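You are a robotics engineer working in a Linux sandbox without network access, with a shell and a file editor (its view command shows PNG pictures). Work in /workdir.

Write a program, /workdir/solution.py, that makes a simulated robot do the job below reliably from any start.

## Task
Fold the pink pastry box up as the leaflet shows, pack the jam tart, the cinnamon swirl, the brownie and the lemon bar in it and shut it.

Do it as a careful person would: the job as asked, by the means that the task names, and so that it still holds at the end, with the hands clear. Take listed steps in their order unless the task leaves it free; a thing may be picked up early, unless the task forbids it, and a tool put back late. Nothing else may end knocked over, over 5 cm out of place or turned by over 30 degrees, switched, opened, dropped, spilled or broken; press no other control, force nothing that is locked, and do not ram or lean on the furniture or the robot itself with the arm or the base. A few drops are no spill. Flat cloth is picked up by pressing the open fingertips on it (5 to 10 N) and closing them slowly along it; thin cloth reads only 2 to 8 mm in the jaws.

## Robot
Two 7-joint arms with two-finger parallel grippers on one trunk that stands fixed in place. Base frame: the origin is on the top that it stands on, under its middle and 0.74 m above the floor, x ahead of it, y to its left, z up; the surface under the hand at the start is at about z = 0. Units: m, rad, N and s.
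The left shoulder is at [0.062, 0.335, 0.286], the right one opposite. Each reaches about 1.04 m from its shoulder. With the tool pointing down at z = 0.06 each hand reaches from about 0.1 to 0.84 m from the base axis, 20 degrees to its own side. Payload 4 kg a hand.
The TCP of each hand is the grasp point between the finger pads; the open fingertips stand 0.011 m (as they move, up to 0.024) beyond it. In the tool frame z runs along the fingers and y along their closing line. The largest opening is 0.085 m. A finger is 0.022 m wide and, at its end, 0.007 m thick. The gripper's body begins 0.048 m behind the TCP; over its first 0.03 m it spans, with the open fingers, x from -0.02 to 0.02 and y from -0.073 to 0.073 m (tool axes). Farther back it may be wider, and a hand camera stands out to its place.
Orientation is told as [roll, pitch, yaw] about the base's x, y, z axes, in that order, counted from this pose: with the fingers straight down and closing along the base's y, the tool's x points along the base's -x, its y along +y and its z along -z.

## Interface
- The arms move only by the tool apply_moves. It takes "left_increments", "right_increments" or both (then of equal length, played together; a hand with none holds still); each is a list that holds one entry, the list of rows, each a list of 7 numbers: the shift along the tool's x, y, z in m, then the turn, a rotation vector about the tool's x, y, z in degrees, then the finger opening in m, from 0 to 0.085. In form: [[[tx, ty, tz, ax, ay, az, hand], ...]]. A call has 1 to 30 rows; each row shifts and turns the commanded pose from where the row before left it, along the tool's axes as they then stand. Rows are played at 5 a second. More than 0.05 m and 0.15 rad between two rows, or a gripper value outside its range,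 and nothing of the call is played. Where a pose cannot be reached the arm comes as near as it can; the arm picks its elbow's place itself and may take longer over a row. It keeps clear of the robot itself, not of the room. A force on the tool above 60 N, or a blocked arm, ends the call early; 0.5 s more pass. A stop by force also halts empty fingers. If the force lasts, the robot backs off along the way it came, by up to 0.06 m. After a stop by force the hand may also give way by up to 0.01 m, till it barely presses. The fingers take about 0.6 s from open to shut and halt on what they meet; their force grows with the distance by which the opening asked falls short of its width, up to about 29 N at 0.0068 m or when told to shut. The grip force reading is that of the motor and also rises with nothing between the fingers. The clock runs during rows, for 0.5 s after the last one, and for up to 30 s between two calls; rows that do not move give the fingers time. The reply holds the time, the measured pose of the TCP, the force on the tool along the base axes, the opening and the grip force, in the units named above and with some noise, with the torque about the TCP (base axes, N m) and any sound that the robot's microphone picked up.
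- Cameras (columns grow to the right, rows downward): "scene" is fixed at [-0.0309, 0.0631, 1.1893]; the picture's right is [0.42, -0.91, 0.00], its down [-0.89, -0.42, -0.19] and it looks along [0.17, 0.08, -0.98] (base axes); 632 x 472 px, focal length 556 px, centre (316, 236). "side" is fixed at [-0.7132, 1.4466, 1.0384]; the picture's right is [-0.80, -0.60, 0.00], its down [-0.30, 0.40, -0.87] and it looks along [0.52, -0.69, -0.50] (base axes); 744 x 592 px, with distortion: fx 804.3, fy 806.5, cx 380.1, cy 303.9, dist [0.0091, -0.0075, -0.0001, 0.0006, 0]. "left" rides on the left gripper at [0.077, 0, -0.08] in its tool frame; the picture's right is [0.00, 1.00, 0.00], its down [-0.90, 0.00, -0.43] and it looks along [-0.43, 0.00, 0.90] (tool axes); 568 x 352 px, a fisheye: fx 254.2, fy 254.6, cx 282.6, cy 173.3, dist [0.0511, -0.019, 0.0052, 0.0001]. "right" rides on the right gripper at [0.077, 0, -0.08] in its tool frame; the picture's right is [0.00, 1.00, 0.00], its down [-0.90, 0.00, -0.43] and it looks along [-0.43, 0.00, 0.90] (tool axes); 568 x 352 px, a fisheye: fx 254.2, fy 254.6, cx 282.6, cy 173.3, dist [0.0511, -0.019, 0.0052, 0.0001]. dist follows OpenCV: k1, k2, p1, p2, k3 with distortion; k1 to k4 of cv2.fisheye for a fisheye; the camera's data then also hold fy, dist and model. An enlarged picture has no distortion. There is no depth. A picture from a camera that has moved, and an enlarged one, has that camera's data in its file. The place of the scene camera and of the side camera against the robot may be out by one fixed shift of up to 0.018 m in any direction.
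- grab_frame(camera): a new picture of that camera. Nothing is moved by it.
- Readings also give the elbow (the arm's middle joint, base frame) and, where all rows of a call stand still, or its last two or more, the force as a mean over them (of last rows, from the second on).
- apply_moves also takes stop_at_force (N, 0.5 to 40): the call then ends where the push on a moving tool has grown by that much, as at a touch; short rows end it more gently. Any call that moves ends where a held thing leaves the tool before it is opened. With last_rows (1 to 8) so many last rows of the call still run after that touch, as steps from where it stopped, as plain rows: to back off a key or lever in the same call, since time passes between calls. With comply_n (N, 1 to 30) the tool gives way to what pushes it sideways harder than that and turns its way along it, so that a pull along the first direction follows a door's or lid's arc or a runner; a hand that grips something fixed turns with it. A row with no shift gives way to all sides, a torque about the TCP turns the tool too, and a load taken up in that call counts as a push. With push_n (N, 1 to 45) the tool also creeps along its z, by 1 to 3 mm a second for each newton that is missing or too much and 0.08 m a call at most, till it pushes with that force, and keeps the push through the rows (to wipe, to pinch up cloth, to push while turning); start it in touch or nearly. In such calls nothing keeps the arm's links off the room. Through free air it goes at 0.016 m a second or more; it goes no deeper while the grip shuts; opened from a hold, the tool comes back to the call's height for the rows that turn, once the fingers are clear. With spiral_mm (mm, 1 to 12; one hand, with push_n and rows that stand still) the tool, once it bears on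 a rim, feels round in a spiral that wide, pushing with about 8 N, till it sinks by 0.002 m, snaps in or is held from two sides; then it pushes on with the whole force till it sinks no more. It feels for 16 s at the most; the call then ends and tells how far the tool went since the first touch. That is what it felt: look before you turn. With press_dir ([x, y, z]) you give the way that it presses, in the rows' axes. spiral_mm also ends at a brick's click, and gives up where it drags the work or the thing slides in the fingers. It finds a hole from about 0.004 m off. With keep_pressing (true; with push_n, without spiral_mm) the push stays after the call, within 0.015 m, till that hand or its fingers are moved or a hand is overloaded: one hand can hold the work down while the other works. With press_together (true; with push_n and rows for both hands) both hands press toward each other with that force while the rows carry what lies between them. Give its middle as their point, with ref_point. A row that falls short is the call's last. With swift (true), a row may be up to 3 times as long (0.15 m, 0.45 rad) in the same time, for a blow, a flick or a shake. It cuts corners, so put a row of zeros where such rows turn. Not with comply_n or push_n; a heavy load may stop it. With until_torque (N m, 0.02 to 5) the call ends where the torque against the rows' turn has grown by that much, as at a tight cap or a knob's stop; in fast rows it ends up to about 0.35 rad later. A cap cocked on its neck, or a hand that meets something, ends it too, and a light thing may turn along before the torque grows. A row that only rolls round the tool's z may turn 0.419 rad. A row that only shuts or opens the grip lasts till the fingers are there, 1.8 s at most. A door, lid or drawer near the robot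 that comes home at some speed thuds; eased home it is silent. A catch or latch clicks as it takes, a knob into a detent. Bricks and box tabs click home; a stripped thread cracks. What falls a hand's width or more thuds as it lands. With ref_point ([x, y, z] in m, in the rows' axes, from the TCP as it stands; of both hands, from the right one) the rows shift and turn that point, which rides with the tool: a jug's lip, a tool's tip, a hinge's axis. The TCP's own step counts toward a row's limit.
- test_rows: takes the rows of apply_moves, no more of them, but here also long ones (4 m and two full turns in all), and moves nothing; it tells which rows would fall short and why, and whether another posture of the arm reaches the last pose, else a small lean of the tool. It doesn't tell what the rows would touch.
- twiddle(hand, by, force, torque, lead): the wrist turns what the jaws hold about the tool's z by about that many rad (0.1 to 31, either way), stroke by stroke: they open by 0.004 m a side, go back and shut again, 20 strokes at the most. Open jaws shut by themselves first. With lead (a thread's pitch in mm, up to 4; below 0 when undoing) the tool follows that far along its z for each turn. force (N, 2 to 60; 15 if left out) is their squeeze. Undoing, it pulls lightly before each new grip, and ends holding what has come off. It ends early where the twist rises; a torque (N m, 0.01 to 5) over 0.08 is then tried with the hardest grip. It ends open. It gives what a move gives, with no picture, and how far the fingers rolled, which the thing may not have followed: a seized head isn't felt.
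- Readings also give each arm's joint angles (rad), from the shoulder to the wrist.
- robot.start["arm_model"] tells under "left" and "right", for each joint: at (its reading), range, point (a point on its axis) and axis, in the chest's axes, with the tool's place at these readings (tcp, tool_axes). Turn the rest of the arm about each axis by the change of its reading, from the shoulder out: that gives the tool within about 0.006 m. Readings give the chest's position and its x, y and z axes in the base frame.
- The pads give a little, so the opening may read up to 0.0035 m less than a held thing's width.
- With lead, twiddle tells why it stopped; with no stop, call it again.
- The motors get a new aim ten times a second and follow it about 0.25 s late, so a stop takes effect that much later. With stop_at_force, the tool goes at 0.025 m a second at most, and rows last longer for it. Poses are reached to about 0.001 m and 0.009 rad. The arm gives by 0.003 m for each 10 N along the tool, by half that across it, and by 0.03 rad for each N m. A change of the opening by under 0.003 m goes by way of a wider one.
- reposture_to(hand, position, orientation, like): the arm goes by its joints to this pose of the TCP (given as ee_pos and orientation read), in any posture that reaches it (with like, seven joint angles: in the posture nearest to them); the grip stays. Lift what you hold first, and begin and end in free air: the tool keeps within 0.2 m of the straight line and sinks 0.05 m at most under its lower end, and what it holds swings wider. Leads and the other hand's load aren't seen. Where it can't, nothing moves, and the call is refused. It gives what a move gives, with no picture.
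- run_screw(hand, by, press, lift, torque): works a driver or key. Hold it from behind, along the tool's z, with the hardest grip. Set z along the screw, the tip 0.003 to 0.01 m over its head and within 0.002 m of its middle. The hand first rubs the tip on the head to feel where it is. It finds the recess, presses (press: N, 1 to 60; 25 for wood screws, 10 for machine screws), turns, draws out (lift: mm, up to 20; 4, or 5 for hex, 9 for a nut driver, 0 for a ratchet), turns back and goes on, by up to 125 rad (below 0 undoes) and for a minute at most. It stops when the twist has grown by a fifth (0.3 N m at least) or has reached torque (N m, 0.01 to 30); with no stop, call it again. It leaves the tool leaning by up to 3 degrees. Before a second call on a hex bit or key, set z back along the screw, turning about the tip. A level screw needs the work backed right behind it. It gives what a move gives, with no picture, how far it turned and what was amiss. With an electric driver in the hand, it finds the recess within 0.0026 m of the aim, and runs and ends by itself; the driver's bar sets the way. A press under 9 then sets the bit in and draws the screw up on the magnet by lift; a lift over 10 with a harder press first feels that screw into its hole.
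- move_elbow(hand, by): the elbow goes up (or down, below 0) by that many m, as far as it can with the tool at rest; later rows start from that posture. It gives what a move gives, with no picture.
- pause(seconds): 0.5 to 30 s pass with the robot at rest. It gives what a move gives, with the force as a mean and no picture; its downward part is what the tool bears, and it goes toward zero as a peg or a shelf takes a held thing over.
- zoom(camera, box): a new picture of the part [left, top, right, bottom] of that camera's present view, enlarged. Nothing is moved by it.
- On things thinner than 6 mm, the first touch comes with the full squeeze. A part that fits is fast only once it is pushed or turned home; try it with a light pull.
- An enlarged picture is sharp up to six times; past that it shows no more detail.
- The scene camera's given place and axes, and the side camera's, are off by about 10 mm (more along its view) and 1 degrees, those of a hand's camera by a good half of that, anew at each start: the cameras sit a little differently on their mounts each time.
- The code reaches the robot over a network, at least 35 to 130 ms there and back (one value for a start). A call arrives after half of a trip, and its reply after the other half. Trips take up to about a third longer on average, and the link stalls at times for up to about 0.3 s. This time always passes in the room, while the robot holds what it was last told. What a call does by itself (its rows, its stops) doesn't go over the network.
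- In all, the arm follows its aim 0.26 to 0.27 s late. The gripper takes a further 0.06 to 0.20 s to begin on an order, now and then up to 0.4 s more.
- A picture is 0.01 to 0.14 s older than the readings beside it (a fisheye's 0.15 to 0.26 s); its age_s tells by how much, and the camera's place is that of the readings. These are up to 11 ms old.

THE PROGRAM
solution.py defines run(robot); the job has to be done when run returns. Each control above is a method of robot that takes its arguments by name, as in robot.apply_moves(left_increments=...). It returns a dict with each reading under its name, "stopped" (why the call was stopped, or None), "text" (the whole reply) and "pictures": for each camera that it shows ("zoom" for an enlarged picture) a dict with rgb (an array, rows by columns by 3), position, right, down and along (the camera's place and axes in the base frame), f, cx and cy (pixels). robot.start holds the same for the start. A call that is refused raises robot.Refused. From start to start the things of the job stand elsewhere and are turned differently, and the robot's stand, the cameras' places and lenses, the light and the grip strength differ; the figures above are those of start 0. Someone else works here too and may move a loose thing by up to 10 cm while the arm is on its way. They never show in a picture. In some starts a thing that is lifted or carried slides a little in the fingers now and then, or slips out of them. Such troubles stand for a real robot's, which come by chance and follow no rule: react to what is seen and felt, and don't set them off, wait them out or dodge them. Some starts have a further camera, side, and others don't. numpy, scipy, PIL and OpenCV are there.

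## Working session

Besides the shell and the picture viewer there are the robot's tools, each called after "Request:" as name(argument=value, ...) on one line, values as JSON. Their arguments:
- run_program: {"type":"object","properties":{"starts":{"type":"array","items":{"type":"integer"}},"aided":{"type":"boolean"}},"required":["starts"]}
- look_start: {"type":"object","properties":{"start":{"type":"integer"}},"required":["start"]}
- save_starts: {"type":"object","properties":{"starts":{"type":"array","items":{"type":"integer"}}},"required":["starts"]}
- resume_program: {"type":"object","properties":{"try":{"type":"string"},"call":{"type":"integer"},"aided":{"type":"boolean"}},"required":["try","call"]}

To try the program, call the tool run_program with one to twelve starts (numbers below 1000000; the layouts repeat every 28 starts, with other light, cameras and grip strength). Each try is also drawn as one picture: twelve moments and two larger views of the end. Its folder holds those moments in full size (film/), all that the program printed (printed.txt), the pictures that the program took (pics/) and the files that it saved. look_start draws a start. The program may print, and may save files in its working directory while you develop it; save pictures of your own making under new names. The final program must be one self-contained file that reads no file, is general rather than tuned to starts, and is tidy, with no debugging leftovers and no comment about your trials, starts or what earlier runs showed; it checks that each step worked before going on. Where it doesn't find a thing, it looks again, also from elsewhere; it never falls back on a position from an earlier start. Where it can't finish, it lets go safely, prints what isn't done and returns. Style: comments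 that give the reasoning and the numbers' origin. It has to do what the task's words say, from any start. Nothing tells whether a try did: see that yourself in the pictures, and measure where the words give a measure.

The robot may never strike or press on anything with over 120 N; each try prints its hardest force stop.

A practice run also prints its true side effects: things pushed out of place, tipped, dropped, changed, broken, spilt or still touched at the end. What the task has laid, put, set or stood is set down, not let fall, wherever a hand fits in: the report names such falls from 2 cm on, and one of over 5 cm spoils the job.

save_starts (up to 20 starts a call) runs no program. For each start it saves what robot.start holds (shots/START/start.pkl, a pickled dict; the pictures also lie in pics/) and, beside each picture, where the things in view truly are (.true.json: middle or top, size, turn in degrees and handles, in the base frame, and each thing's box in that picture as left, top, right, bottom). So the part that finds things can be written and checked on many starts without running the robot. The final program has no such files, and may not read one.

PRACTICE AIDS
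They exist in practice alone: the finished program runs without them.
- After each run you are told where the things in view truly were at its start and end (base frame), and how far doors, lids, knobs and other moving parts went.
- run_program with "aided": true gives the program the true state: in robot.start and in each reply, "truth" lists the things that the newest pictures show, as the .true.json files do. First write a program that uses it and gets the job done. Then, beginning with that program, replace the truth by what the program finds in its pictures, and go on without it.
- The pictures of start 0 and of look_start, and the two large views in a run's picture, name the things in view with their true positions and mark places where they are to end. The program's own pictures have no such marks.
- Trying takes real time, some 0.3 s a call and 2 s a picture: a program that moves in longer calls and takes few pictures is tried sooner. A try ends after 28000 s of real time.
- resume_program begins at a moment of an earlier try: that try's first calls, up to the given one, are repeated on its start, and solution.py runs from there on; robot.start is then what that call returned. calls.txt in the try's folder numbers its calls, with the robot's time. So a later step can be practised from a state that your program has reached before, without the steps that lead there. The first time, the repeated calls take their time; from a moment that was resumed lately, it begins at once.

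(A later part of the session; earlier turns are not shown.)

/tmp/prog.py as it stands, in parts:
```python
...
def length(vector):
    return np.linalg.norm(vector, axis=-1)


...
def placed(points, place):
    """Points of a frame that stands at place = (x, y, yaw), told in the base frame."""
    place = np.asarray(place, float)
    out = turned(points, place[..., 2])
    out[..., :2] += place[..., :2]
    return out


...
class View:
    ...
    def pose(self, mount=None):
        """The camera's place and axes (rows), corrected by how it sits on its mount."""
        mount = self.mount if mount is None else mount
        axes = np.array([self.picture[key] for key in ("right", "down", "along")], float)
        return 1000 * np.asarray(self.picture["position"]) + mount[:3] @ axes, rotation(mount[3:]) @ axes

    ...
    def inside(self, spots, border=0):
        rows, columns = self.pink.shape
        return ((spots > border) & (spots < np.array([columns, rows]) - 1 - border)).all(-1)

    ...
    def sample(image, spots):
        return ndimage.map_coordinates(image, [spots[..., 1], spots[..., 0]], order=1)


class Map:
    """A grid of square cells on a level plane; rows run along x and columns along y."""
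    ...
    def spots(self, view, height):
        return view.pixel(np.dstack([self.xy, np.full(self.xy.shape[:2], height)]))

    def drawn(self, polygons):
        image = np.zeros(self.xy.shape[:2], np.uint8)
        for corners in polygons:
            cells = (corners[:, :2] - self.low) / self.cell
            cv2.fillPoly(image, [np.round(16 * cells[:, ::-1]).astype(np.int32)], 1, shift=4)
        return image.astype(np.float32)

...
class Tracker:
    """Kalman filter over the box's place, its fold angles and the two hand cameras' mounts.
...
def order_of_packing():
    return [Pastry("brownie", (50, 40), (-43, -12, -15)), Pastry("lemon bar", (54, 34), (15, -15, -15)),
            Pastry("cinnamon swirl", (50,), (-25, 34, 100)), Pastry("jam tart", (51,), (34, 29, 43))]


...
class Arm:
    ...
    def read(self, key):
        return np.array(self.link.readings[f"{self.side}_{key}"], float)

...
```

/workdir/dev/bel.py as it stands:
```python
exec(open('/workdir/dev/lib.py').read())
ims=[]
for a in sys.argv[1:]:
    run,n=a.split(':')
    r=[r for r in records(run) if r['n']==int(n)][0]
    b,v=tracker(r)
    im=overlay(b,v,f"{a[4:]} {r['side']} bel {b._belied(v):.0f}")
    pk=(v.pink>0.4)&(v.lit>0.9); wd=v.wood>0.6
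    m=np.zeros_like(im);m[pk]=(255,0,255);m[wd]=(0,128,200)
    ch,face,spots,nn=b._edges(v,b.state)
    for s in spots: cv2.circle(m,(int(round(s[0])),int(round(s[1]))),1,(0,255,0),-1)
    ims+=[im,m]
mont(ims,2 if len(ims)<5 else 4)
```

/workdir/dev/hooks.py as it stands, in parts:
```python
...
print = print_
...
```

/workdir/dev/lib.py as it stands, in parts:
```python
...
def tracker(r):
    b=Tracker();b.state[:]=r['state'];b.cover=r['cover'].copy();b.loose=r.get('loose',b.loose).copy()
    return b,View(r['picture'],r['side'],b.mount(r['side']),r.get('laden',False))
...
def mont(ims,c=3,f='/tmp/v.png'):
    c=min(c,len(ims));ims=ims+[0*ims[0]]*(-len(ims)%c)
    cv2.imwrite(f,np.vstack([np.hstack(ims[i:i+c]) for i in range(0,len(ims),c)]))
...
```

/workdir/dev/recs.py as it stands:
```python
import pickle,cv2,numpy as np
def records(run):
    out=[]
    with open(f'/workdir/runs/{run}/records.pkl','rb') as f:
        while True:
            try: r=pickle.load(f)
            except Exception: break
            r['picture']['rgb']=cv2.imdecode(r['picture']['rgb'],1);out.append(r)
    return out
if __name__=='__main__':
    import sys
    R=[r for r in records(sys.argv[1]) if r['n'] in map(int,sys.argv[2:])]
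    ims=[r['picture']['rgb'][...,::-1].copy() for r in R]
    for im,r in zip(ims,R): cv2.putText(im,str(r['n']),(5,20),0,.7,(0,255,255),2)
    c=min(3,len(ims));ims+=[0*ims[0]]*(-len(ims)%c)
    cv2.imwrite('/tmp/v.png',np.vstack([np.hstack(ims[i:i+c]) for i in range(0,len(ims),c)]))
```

```bash
cd /workdir && for s in 2 4 8 13; do echo S$s; awk -F'[# ]' '$2<=215' runs/045_start$s/verbose.txt | grep -E "Rs=|Ls=" | grep -E " (move|fold|perform|lift_edge) " | cut -d'|' -f1 | cut -c1-150 | sed 's/  */ /g' | head -36; done
```

```text
S2
#32 65 lift_edge l [-144.6 0.9 14.2] F [-4.7 -0.5 -0.6] g 0.0/17 Ls=14 
#33 68 lift_edge l [-135.8 1.3 32. ] F [-5. -0. 1.3] g 0.0/16 Ls=35 
#34 71 lift_edge l [-119.8 1.5 46.9] F [-3.1 -1. 2.9] g 0.0/17 Ls=59 
#35 73 move l [-152.2 0. 46.4] F [-0.7 0.5 0. ] g 0.0/21 Ls=25 
#37 80 move l [-60.8 -0.4 25.5] F [-4.5 0.6 3.4] g 0.0/17 Ls=143 Lfe=-8 Lbe=-8 
#38 88 fold l [-60. -0.5 24.7] F [-4.5 0.4 2.7] g 0.0/17 Ls=144 Lfe=-14 Lbe=-14 
#39 91 move l [-152.4 -1. 36.8] F [ 0.2 -0.8 -0.5] g 0.0/22 Ls=85 
#73 154 lift_edge l [144.8 2.8 12.4] F [ 4.8 1.2 -0.3] g 0.1/17 Rs=14 Ls=85 
#74 157 lift_edge l [136.8 2.8 29.9] F [ 6.2 -0.9 1. ] g 0.1/17 Rs=34 Ls=85 
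#75 160 lift_edge l [122. 3.4 43.6] F [3.2 0.7 1.8] g 0.1/17 Rs=57 Ls=85 
#76 162 move l [152.3 1.3 48. ] F [ 0.1 -0.2 0.4] g 0.1/22 Rs=25 Ls=85 
#78 168 move l [61.1 -0.7 25.3] F [ 3.1 -1.2 5.2] g 0.1/18 Rs=143 Ls=85 Rfe=-8 Rbe=-8 
#79 177 fold l [60.6 -0.8 24.5] F [1.9 0.4 3.4] g 0.1/17 Rs=145 Ls=85 Rfe=-14 Rbe=-14 
#80 179 move l [153. 1.1 36.8] F [-0. 0.2 -0.2] g 0.1/21 Rs=85 Ls=85 
#117 250 move l [ 50.4 -40.4 11.6] F [-0.6 0.1 0.5] g 0.0/22 Rs=78 Ls=85 Rfe=143 
#119 262 move l [ 59.5 -97.1 12.4] F [0.8 0.4 0.3] g 0.0/21 Rs=78 Ls=85 Rfe=84 
#166 362 move l [-49.9 -39.9 11.3] F [ 1.1 0.1 -0.4] g 0.1/20 Rs=86 Ls=75 Rfe=84 Lfe=143 
#168 373 move l [-60.6 -97.9 10.5] F [ 0.7 -0.7 -0.1] g 0.1/20 Rs=86 Ls=75 Rfe=84 Lfe=84 
#190 404 lift_edge l [ -1.4 -188.1 13. ] F [ 0.3 -5.4 0.7] g 0.1/17 Rs=86 Ls=75 Rfe=84 Lfe=84 F=3 T=4 I=4 
#191 407 lift_edge l [ -1. -181.7 31.2] F [ 0.2 -5.9 1.2] g 0.1/17 Rs=86 Ls=75 Rfe=84 Lfe=84 F=3 T=14 I=14 
#192 410 lift_edge l [ -0.7 -166.7 45.7] F [-1. -3.1 2.7] g 0.1/17 Rs=86 Ls=75 Rfe=84 Lfe=84 T=25 I=31 
#193 411 move l [ 1.6 -194.9 50.2] F [0.4 0.6 1.2] g 0.1/20 Rs=86 Ls=75 Rfe=84 Lfe=84 T=6 I=9 
#195 420 move l [ -0.3 -55.1 74.5] F [0.4 0.3 2.4] g 0.1/17 Rs=84 Ls=75 Lfe=93 F=82 T=40 I=30 
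#197 433 move l [ -0.1 -159.4 74.6] F [-0.1 -1.3 0.5] g 0.1/20 Rs=84 Ls=75 Rfe=84 Lfe=84 F=46 T=20 I=16 
#200 436 fold r [ -1.5 50.8 125.1] F [ 0.4 0.3 -0.6] g 0.0/22 Rs=84 Ls=75 Rfe=84 Lfe=84 F=45 T=20 I=16 
S4
#42 92 lift_edge l [-144.3 0.4 13.7] F [-5.8 0.7 -0.4] g 0.0/20 Ls=14 
#43 95 lift_edge l [-136.7 0.2 30.7] F [-5.1 0.6 0.7] g 0.0/20 Ls=34 
#44 98 lift_edge l [-122.7 0.2 44.9] F [-4.7 0.3 3.9] g 0.0/20 Ls=56 
#45 100 move l [-150.9 0.7 47.4] F [ 0.3 -0.3 -0.3] g 0.0/24 Ls=23 
#47 107 move l [-60.9 1.4 26. ] F [-3.7 -0.7 3.5] g 0.0/20 Ls=142 Lfe=-7 Lbe=-7 
#48 115 fold l [-60.3 1.5 25.3] F [-2.9 -0.2 2.7] g 0.0/20 Ls=144 Lfe=-12 Lbe=-12 
#49 118 move l [-154.4 -0.1 38.4] F [-0. 0.1 0.4] g 0.0/24 Ls=85 
#80 174 lift_edge l [145.8 -0. 0.3] F [ 0.6 -0.1 0.3] g 0.0/24 Ls=85 STOP 
#82 177 lift_edge l [143.8 -0.4 14.5] F [ 4.2 0.1 -0.9] g 0.0/20 Rs=16 Ls=85 
#83 180 lift_edge l [136.5 -0.4 31.6] F [4.3 1.4 1.5] g 0.0/20 Rs=36 Ls=85 
#84 183 lift_edge l [120.6 -0.7 43.8] F [3.2 0.4 1.9] g 0.0/20 Rs=59 Ls=85 
#85 185 move l [152.7 0. 47.3] F [ 0.4 -0.5 -0.5] g 0.0/24 Rs=26 Ls=85 
#87 192 move l [62.8 -1.8 25.6] F [1.2 0.6 5.3] g 0.0/20 Rs=141 Ls=85 Rfe=-6 Rbe=-5 
#88 200 fold l [61.9 -1.7 24.5] F [2.2 0.8 3.6] g 0.0/20 Rs=143 Ls=85 Rfe=-10 Rbe=-10 
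#89 203 move l [156.1 -0.2 36.8] F [-0.1 -0.4 -0.2] g 0.0/24 Rs=84 Ls=85 
#109 248 move r [ 49.4 -41.2 8.8] F [-0.6 -0. -0.2] g 0.1/23 Rs=77 Ls=85 Rfe=142 
#111 260 move r [ 59.1 -100.6 9.3] F [ 0.2 -0.1 -0.5] g 0.1/23 Rs=76 Ls=85 Rfe=84 
#141 317 move r [-47.5 -35.6 12.4] F [ 0.2 0.2 -0.2] g 0.1/23 Rs=85 Ls=78 Rfe=84 Lfe=143 
#143 329 move r [-55.6 -95. 12.9] F [-0.9 -0.1 0.1] g 0.1/23 Rs=85 Ls=78 Rfe=84 Lfe=85 
#165 364 lift_edge r [ -1. -188.6 14.5] F [-0.4 -4.7 0.2] g 0.1/20 Rs=85 Ls=78 Rfe=84 Lfe=85 F=3 T=4 I=4 
#166 366 lift_edge r [ -0.9 -181.2 32.6] F [-1.4 -5.7 0.7] g 0.1/20 Rs=85 Ls=78 Rfe=84 Lfe=85 F=3 T=15 I=15 
#167 370 lift_edge r [ -0.6 -166.2 46.5] F [-1. -4.3 2.5] g 0.1/20 Rs=85 Ls=78 Rfe=84 Lfe=85 T=34 I=22 
#168 371 move r [ -0.9 -195.6 47.8] F [-0. -0.6 -0.2] g 0.1/24 Rs=85 Ls=78 Rfe=84 Lfe=85 T=10 I=5 
#170 380 move r [ -1.5 -56.5 75.3] F [-0.4 0.6 1. ] g 0.1/20 Rs=83 Ls=78 Rfe=88 Lfe=86 F=77 T=55 I=18 
#171 390 fold r [ -1.3 -57. 75.4] F [-1. -0.6 0.4] g 0.1/20 Rs=83 Ls=78 Rfe=87 Lfe=86 F=77 T=55 I=18 
#172 392 move r [ -1.4 -161.6 78.2] F [-0.2 -0.5 0.4] g 0.1/24 Rs=83 Ls=78 Rfe=84 Lfe=85 F=42 T=29 I=9 
#191 420 move r [ -0.7 -122. 74.9] F [-1. -0.1 0.6] g 59.8/0 Rs=82 Ls=78 Rfe=85 Lfe=85 F=66 T=34 I=10 
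#192 423 move r [ 0.5 -81.9 76.2] F [ 0.4 -0.3 1. ] g 59.8/0 Rs=82 Ls=79 Rfe=94 Lfe=97 T=37 I=11 
#193 424 move r [ 0.2 -68.8 67.6] F [-0.9 -2.2 2.5] g 63.8/0 Rs=82 Ls=82 Rfe=102 Lfe=103 F=92 T=53 I=17 
#194 426 move r [ 0.4 -64.2 53.1] F [-1.1 0.3 4.5] g 65.2/1 Rs=86 Ls=86 Rfe=99 Lfe=100 T=50 I=47 
#195 427 move r [ 0.5 -65.8 44.2] F [-0.3 -0.2 2.4] g 64.8/0 Rs=87 Ls=87 Rfe=94 Lfe=94 T=61 I=55 
#196 428 move r [ 0.2 -51.7 43.7] F [-0.3 -0.4 1.6] g 36.5/1 Rs=87 Ls=87 F=88 T=65 I=50 
S8
#34 79 lift_edge l [-143.6 3.1 14. ] F [-5.9 -0.7 -0.6] g 0.0/14 Ls=15 
#35 82 lift_edge l [-136.3 3.4 31.9] F [-4.1 -1. 1.1] g 0.0/14 Ls=36 
#36 85 lift_edge l [-121.9 3.3 45.8] F [-4.2 0.4 3.3] g 0.0/14 Ls=57 
#37 87 move l [-150.7 4.4 45.2] F [-0.8 -0.2 0.1] g 0.0/18 Ls=24 
#39 93 move l [-60.8 3. 26.9] F [-2.3 -0.2 4.2] g 0.0/14 Ls=141 Lfe=-6 Lbe=-6 
#40 102 fold l [-60.2 3.2 26.3] F [-3. -0.2 2.8] g 0.0/14 Ls=143 Lfe=-11 Lbe=-11 
#41 104 move l [-153.5 4.3 38.7] F [-0.3 -0.4 0.1] g 0.0/20 Ls=84 
#64 144 lift_edge r [144.7 -0.8 13.4] F [ 4.6 0.6 -1.1] g 0.0/14 Rs=14 Ls=84 
#65 146 lift_edge r [136.4 -0.4 31.2] F [ 4.6 -1.3 1.7] g 0.0/14 Rs=35 Ls=84 
#66 149 lift_edge r [121.3 -0.5 45.8] F [2.8 0.2 3.8] g 0.0/14 Rs=57 Ls=84 
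#67 151 move r [153.4 -0.1 47.3] F [-0.7 0.4 -0.4] g 0.0/19 Rs=24 Ls=84 
#69 158 move r [61.8 -0.6 24.9] F [3. 2.1 4.1] g 0.0/14 Rs=142 Ls=84 Rfe=-7 Rbe=-7 
#70 167 fold r [61.1 -0.7 24.4] F [2.9 0.6 3.1] g 0.0/14 Rs=144 Ls=84 Rfe=-12 Rbe=-12 
#71 169 move r [155.3 -1.2 37.9] F [-0.6 0.1 -0.2] g 0.0/19 Rs=85 Ls=84 
#92 215 move l [-49.5 -36.8 9.3] F [ 0. -0.7 -0.5] g 0.0/18 Rs=85 Ls=78 Lfe=145 
#94 227 move l [-58.2 -95.4 9.7] F [-0.2 0.1 0.3] g 0.0/19 Rs=85 Ls=78 Lfe=86 
#125 285 move l [ 49.5 -39.7 10.1] F [-0.6 -0.7 0.3] g 0.0/19 Rs=78 Ls=85 Rfe=143 Lfe=86 
#127 297 move l [ 58.5 -97.1 10.7] F [-0.1 -0.1 -0.2] g 0.0/19 Rs=78 Ls=85 Rfe=84 Lfe=86 
#149 329 lift_edge l [ -2.5 -187.9 14.1] F [ 0.6 -4.5 -0.4] g 0.0/14 Rs=78 Ls=85 Rfe=84 Lfe=86 F=4 T=4 I=4 
#150 332 lift_edge l [ -2.6 -182. 31.7] F [ 0.6 -5.8 1.7] g 0.0/14 Rs=78 Ls=85 Rfe=84 Lfe=86 F=3 T=15 I=14 
#151 335 lift_edge l [ -2.4 -167.3 45.9] F [ 0.2 -3.8 4.2] g 0.0/14 Rs=78 Ls=85 Rfe=84 Lfe=86 T=36 I=19 
#152 337 move l [ -2.6 -194.4 48.1] F [-0.1 -0.9 -0.3] g 0.0/19 Rs=78 Ls=85 Rfe=84 Lfe=86 T=12 I=4 
#154 345 move l [ 0.6 -57. 75.4] F [-0.4 -0.3 1.1] g 0.0/14 Rs=78 Ls=84 Rfe=87 Lfe=87 F=75 T=61 I=14 
#155 356 fold l [ 0.6 -57.1 74.9] F [ 0.5 -0.1 1.6] g 0.0/14 Rs=78 Ls=84 Rfe=87 Lfe=87 F=75 T=62 I=15 
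#156 358 move l [ -2.1 -162.4 77.7] F [-0.1 -0.6 -0.3] g 0.0/18 Rs=78 Ls=84 Rfe=87 Lfe=86 F=41 T=33 I=7 
#157 359 fold l [ -2.7 -161.8 127. ] F [-0.4 1.2 -0.2] g 0.0/19 Rs=78 Ls=84 Rfe=84 Lfe=86 F=41 T=33 I=7 
#175 384 move l [ 0.4 -120.5 77.1] F [ 0.1 -0.1 -0.1] g 59.6/0 Rs=78 Ls=84 Rfe=84 Lfe=86 F=64 T=39 I=8 
#176 386 move l [ 0.6 -80.7 77. ] F [0. 0.2 0.6] g 59.6/0 Rs=78 Ls=83 Rfe=96 F=88 T=42 I=9 
#177 387 move l [ 0.5 -66.5 69.7] F [-0. -0.9 2.6] g 65.5/0 Rs=81 Ls=84 Rfe=102 Lfe=96 T=48 I=18 
#178 388 move l [ 0.5 -64.2 54. ] F [ 0.8 -0.7 3. ] g 65.5/0 Rs=87 Ls=87 Rfe=98 Lfe=95 T=70 I=24 
S13
#32 67 lift_edge r [144. 2.6 13.9] F [ 3.8 -0.7 -1.7] g 0.0/19 Rs=14 
#33 70 lift_edge r [135.6 2.3 31.8] F [ 4.8 -0.8 0.3] g 0.0/20 Rs=35 
#34 73 lift_edge r [122. 2.5 45.4] F [ 2.8 -0.6 1.8] g 0.0/19 Rs=55 
#35 75 move r [152.7 1.6 48.3] F [-0.2 0.4 0.9] g 0.0/24 Rs=23 
#37 82 move r [59.6 -1.7 24.5] F [ 3.8 -0.7 6.7] g 0.0/19 Rs=145 Rfe=-11 Rbe=-11 
#38 90 fold r [58.5 -1.7 23.4] F [ 3.3 -0.2 3. ] g 0.0/19 Rs=147 Rfe=-22 Rbe=-22 
#39 93 move r [152. -1.9 37.1] F [-0.1 0.6 -0.5] g 0.0/24 Rs=87 Rfe=-9 Rbe=-9 
#73 158 lift_edge l [-144.4 0.1 12.7] F [-5.3 -0.4 -0.5] g 0.1/19 Rs=87 Ls=14 Rfe=-9 Rbe=-9 
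#74 161 lift_edge l [-136.4 0. 31.1] F [-5.7 0.4 1.1] g 0.1/19 Rs=87 Ls=34 Rfe=-9 Rbe=-9 
#75 164 lift_edge l [-122.1 -1. 45.2] F [-4.4 0.1 4.1] g 0.1/18 Rs=87 Ls=56 Rfe=-9 Rbe=-9 
#76 166 move l [-151. -1. 47.9] F [ 0.6 -0.5 0. ] g 0.1/24 Rs=87 Ls=24 Rfe=-9 Rbe=-9 
#78 173 move l [-59.8 -0.7 24.7] F [-3.6 0.3 5.7] g 0.1/20 Rs=87 Ls=144 Rfe=-9 Lfe=-10 Rbe=-9 Lbe=-10 
#79 181 fold l [-59.2 -0.8 24.1] F [-2.2 1.2 3.3] g 0.1/19 Rs=87 Ls=146 Rfe=-9 Lfe=-18 Rbe=-9 Lbe=-18 
#80 184 move l [-153.2 -0.6 37.2] F [-0.3 0.7 0. ] g 0.1/24 Rs=87 Ls=86 Rfe=-9 Lfe=-6 Rbe=-9 Lbe=-6 
#111 249 move l [ 49.1 -41.9 8.8] F [-0.6 0.7 1.5] g 0.0/23 Rs=80 Ls=86 Rfe=143 Lfe=-6 Rbe=-9 Lbe=-6 
#112 258 fold l [ 49.1 -42.5 8.8] F [-1.1 0.1 0. ] g 0.0/23 Rs=80 Ls=86 Rfe=142 Lfe=-6 Rbe=-9 Lbe=-6 
#113 261 move l [ 59.4 -98.1 9.1] F [ 0.5 -0.4 0.5] g 0.0/23 Rs=80 Ls=86 Rfe=84 Lfe=-6 Rbe=-9 Lbe=-6 
#134 302 move l [-48.5 -39.1 11.4] F [ 0.2 -0.5 0.1] g 0.0/24 Rs=80 Ls=80 Rfe=84 Lfe=142 Rbe=-9 Lbe=-6 
#135 311 fold l [-48.5 -39.6 11.3] F [-0. -0.8 0.1] g 0.0/23 Rs=80 Ls=79 Rfe=84 Lfe=142 Rbe=-9 Lbe=-6 
#136 314 move l [-57. -97.7 11.7] F [-0.4 -0.2 -0.7] g 0.0/23 Rs=80 Ls=79 Rfe=84 Lfe=84 Rbe=-9 Lbe=-6 
#158 346 lift_edge l [ 0.4 -188.4 13.9] F [-0.8 -4.1 0.3] g 0.0/19 Rs=80 Ls=79 Rfe=84 Lfe=84 F=4 T=4 I=3 Rbe=-9 Lbe=-6 
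#159 350 lift_edge l [ 1.2 -182.1 31.7] F [ 0.4 -5.3 1.9] g 0.0/19 Rs=80 Ls=79 Rfe=84 Lfe=84 F=3 T=14 I=14 Rbe=-9 Lbe=-6 
#160 352 lift_edge l [ 1.5 -166.9 45.7] F [ 1.6 -3.7 3.4] g 0.0/19 Rs=80 Ls=79 Rfe=84 Lfe=84 T=33 I=22 Rbe=-9 Lbe=-6 
#161 354 move l [ 1.1 -195.8 48.6] F [-0.7 0.3 0. ] g 0.0/24 Rs=80 Ls=79 Rfe=84 Lfe=84 T=10 I=5 Rbe=-9 Lbe=-6 
#163 363 move l [ 1.1 -58.7 75.3] F [ 1.1 -0.1 0.6] g 0.0/19 Rs=80 Ls=79 Rfe=87 Lfe=86 F=76 T=56 I=18 Rbe=-9 Lbe=-6 
#164 373 fold l [ 1.7 -57.9 75.7] F [-0.6 -1.1 1.4] g 0.0/20 Rs=80 Ls=79 Rfe=87 Lfe=87 F=77 T=55 I=17 Rbe=-9 Lbe=-6 
#165 376 move l [ 3.6 -163.5 77.9] F [-0. -0.6 -0.1] g 0.0/23 Rs=80 Ls=79 Rfe=84 Lfe=87 F=42 T=30 I=8 Rbe=-9 Lbe=-6 
#166 376 fold l [ 3.1 -164.1 126.3] F [-0.1 0.3 -0.7] g 0.0/24 Rs=80 Ls=79 Rfe=84 Lfe=84 F=42 T=30 I=8 Rbe=-9 Lbe=-6 
```

```bash
cd /workdir && awk -F'[# ]' '$2>=178 && $2<=203' runs/045_start8/verbose.txt | cut -d'|' -f1 | cut -c1-150 | sed 's/  */ /g'; grep -n "#46 \|^46" runs/045_start19/calls.txt | cut -c1-600; sed -n 1,3p runs/045_start19/calls.txt | cut -c1-300
```

```text
#178 388 move l [ 0.5 -64.2 54. ] F [ 0.8 -0.7 3. ] g 65.5/0 Rs=87 Ls=87 Rfe=98 Lfe=95 T=70 I=24 
#179 389 move l [ 0.5 -64.7 45.9] F [-0.1 0.9 2.5] g 65.5/1 Rfe=93 Lfe=93 T=80 I=28 
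#180 390 move l [ 0.5 -50.5 44.5] F [-0.6 -0.2 0.5] g 35.9/0 I=21 
#181 392 move l [ 0.1 -50.6 29.7] F [-0.3 1. 0.3] g 34.0/2 T=100 I=31 
#182 394 move l [ 0.6 -53.9 17.5] F [0.1 1.8 0.3] g 27.8/1 T=102 I=48 
#183 395 move l [ 0.6 -57.7 18.3] F [ 0.4 -3.2 -0.3] g 19.6/3 T=102 I=58 
#184 397 move l [ 0.5 -60.7 19.4] F [0.2 5.2 0.4] g 14.8/17 I=78 
#185 399 move l [ 0.4 -61.8 18.2] F [0.3 6.9 9.3] g 13.7/14 T=84 I=85 
#186 401 move l [ 0.4 -64. 8.1] F [-0.4 2.2 1.9] g 21.7/1 T=84 I=86 
#187 403 move l [ 0.2 -58.8 16.6] F [-0. 1.6 -0.3] g 21.2/1 T=84 I=76 
#188 405 move l [ 0.6 -64.8 17.5] F [ 0.7 0.7 -0.9] g 6.4/10 T=75 I=105 
#189 406 move l [ 0.8 -64.7 16.6] F [-1.3 -1.6 6.9] g 6.4/6 T=83 I=98 
#190 408 move l [ 2. -57.4 10.2] F [-0.5 -2.6 0.2] g 20.8/2 T=85 I=94 
#191 410 move l [ 1.3 -57.6 17. ] F [ 0.1 -1.9 -2.8] g 20.8/1 b=2 T=85 I=94 
#192 413 move l [ -0.4 -65.1 18.5] F [ 0. -0.3 0.5] g 6.4/5 T=87 I=93 
#193 414 move l [ -0.4 -64.8 17. ] F [-1.7 -1.8 8.2] g 6.4/6 T=88 I=92 
#194 416 move l [ 2.3 -58.4 8.7] F [0.7 0.5 0.2] g 20.5/0 
#195 418 move l [ 1.6 -65. 66.6] F [0.1 0.5 0.3] g 20.5/0 
#196 419 perform l [ 1.6 -64.9 66.6] F [-0.1 0.2 0.8] g 0.0/18 
#197 421 perform l [ 2. -64.2 56.1] F [-0.2 -0.7 0.2] g 0.0/17 STOP 
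#198 423 perform l [ 2. -63.1 55.5] F [ 0.5 -3.2 15.1] g 0.0/14 T=88 
#199 424 fold l [ 2.3 -64.2 119.5] F [0. 0.4 0.6] g 0.0/17 T=88 
#200 425 rise l [ 2.3 -64.3 119.1] F [0.2 0.2 0.1] g 0.0/17 
#201 426 fold r [ -0.5 57.3 119.5] F [-0.1 -0.2 -0.7] g 0.0/19 T=88 
#202 427 rise r [ -0.4 57.1 119.2] F [ 0.2 -0.2 -0.6] g 0.0/19 
#203 431 travel l [ 62.9 -64.6 156.4] F [-0.9 0.3 -0.9] g 0.0/18 
46:46 101.2 s apply_moves
1 1.0 s apply_moves
2 2.1 s apply_moves
3 3.1 s apply_moves
```

```bash
cd /workdir && grep -rhoE "(stopped|STOP)[^|]{3,140}" runs/*/log.txt runs/*/printed.txt 2>/dev/null | sed -E 's/[0-9.]+/N/g' | cut -c1-130 | sort | uniq -c | sort -rn | head -20; grep -rh "left the" runs/*/log.txt runs/*/printed.txt | cut -c1-250 | head; grep -h TXT runs/045*/log.txt
```

```text
      7 stopped in row N (left hand): the held thing left the tool; the commanded pose is now the measured one
      7 stopped in row N (left hand): the force on the tool changed by as much  box=[N, N, N] -N tN
      4 stopped in row N (right hand): the arm was blocked (forearm on something outside); the commanded pose is now the measured one
      4 stopped in row N (left hand): the force on the tool changed by as much as was asked; the commanded pose now lies on the row's line
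      3 stopped', 'text', 'clock', 'left_ee_pos', 'left_orientation', 'left_force', 'left_ft_torque', 'left_gripper_width', 'left_gripper_
      3 stopped in row N (left hand): the force on the tool passed its limit at N N (the readings are from after the stop); the commanded 
      2 stopped in row N (right hand): the force on the tool passed its limit at N N (the readings are from after the stop); the commanded
      2 stopped in row N (right hand): the arm was blocked; the commanded pose is now the measured one
      2 stopped in row N (left hand): the held thing left the tool; the comman  box=[N, N, N] -N tN
      2 stopped in row N  box=[N, N, N] -N tN
      2 stopped in row N   box=[N, N, N] -N tN
      1 stopped': None, 'text': 'every row is in reach', 'every row is in reach': '', 'pictures': {}}
      1 stopped in row N (right hand): the held thing left the tool; the commanded pose is now the measured one
      1 stopped in row N (right hand): the force on the tool passed its limit at N N (the readings are from after the stop) (hand on the o
      1 stopped in row N (left hand): the force on the tool passed its limit at N N (the readings are from after the stop) (hand on the ot
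 t=15.5 L:[258.9, 51.8, 27.9] F[-0.2, 0.2, -0.4] stopped in row 2 (left hand): the held thing left the tool; the comman  box=[0.25, 0.052, 0.001] -91.0 t0
 t=56.6 L:[252.3, 65.5, 32.5] F[-0.3, 0.9, -0.3] stopped in row 2 (left hand): the held thing left the tool; the comman  box=[0.251, 0.067, 0.001] -92.0 t0
[25 #10]    TXT stopped in row 3 (left hand): the held thing left the tool; the commanded pose is now the measured one
[27 #12]    TXT stopped in row 3 (left hand): the held thing left the tool; the commanded pose is now the measured one
[37 #20]    TXT stopped in row 3 (left hand): the held thing left the tool; the commanded pose is now the measured one
[48 #28]    TXT stopped in row 3 (left hand): the held thing left the tool; the commanded pose is now the measured one
[69 #44]    TXT stopped in row 3 (left hand): the held thing left the tool; the commanded pose is now the measured one
[80 #52]    TXT stopped in row 2 (left hand): the held thing left the tool; the commanded pose is now the measured one
[101 #68]    TXT stopped in row 3 (left hand): the held thing left the tool; the commanded pose is now the measured one
[503 #223]    TXT stopped in row 3 (right hand): the held thing left the tool; the commanded pose is now the measured one
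[459 #214]    TXT heard: click, click
[414 #193]    TXT heard: click, click
[453 #208]    TXT right hand out of reach, approached as far as the arm can: row 7 (row 7: joint 1 at its end (1 is at the shoulder); short by 0.007 m and 0.07 rad)
[454 #209]    TXT right hand out of reach, approached as far as the arm can: row 2 (row 2: joint 1 at its end (1 is at the shoulder); short by 0.017 m and 0.017 rad)
```

```bash
cd /workdir && python3 dev/bel.py 045_start19:52 045_start19:73 045_start8:527 045_start2:203
```

```text
(no output)
```

View /tmp/v.png

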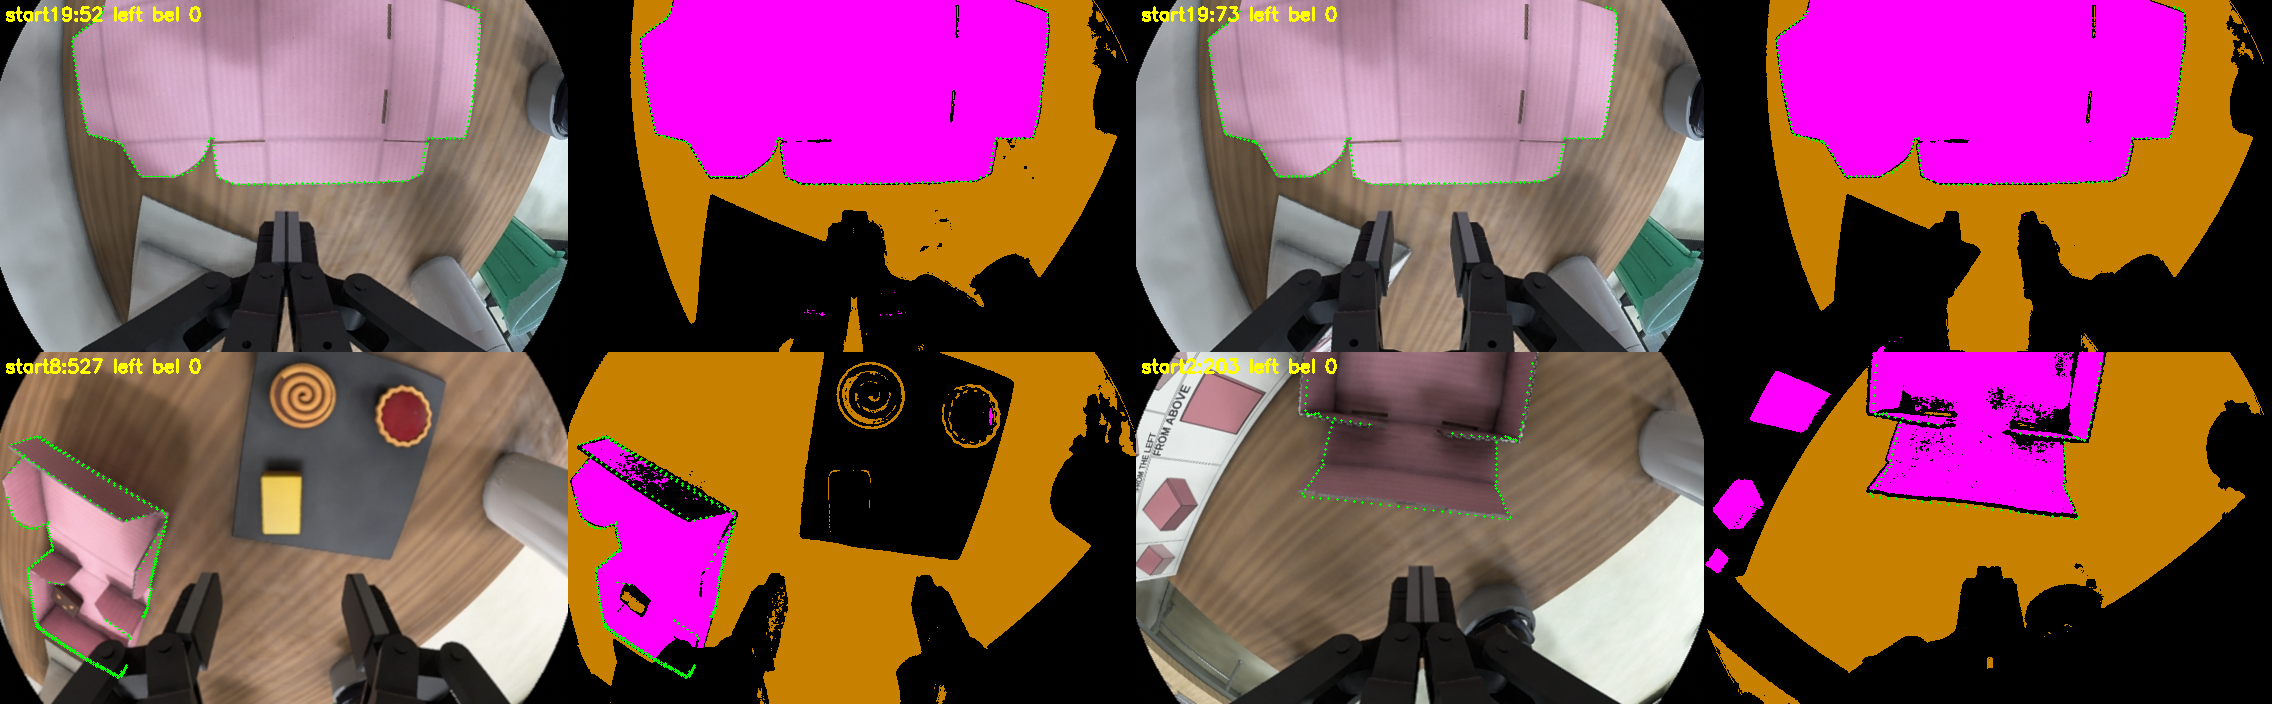

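```bash
cd /workdir && cat > dev/pcol.py <<'EOF'
exec(open('/workdir/dev/lib.py').read())
P=order_of_packing()
rows={p.name:[] for p in P}; tiles={p.name:[] for p in P}
for run in sorted(glob.glob('runs/0[34][3-9]_*')+glob.glob('runs/05*')):
    run=run[5:]
    try: rs=records(run)
    except Exception: continue
    cand={p.name:[] for p in P}
    for i,r in enumerate(rs):
        if 'things' not in r or len(r['state'])!=len(Tracker().state): continue
        b,v=tracker(r)
        for p in P:
            t=r['things'].get(p.name)
            if not t: continue
            c=np.array(t['centre'])*1000;eye,ax=v.pose()
            if length((c-eye)[:2])>0.8*eye[2]: continue
            g=Map(c[:2]-45,c[:2]+45,1);s=g.spots(v,c[2]+9)
            if not v.inside(s).all(): continue
            m=g.drawn([placed(0.8*p.outline,(c[0],c[1],t['yaw']))])>0
            if v.sample(v.lit,s)[m].mean()<0.7 and p.name!='jam tart': continue
            f=[np.median(v.sample(x,s)[m]) for x in (v.red,v.blue,v.light)]
            tile=cv2.remap(v.picture['rgb'][...,::-1],s[...,0].astype('f4'),s[...,1].astype('f4'),1)
            cand[p.name].append((f,tile,run,r['n'],c[2]))
    for n,l in cand.items():
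        if l:
            l.sort(key=lambda x:x[0][2])
            for x in ([l[0],l[-1]] if len(l)>1 else l): rows[n].append(x[0]);tiles[n].append(x[1])
for n in rows:
    a=np.array(rows[n]);print(n,len(a));np.set_printoptions(precision=2);print(np.percentile(a,[0,10,50,90,100],axis=0).T)
k=24
ims=[]
for n in tiles: ims+=(tiles[n]+[0*tiles[n][0]]*k)[:k]
ims=[cv2.resize(i,(84,84)) for i in ims]
mont(ims,k)
EOF
python3 dev/pcol.py
```

```text
brownie 22
[[ 0.2   0.21  0.26  0.3   0.4 ]
 [-0.21 -0.2  -0.16 -0.13 -0.03]
 [-0.81 -0.78 -0.4  -0.27  0.  ]]
lemon bar 22
[[ 0.01  0.11  0.18  0.24  0.34]
 [-1.3  -1.28 -1.16 -0.69 -0.01]
 [-0.34  0.15  0.31  0.43  0.55]]
cinnamon swirl 22
[[ 0.32  0.33  0.36  0.38  0.4 ]
 [-0.63 -0.58 -0.52 -0.46  0.  ]
 [-0.42 -0.19 -0.    0.23  0.32]]
jam tart 22
[[ 0.21  0.57  0.86  1.2   1.21]
 [-0.15 -0.06 -0.01  0.02  0.04]
 [-0.73 -0.73 -0.54 -0.11  0.27]]
```

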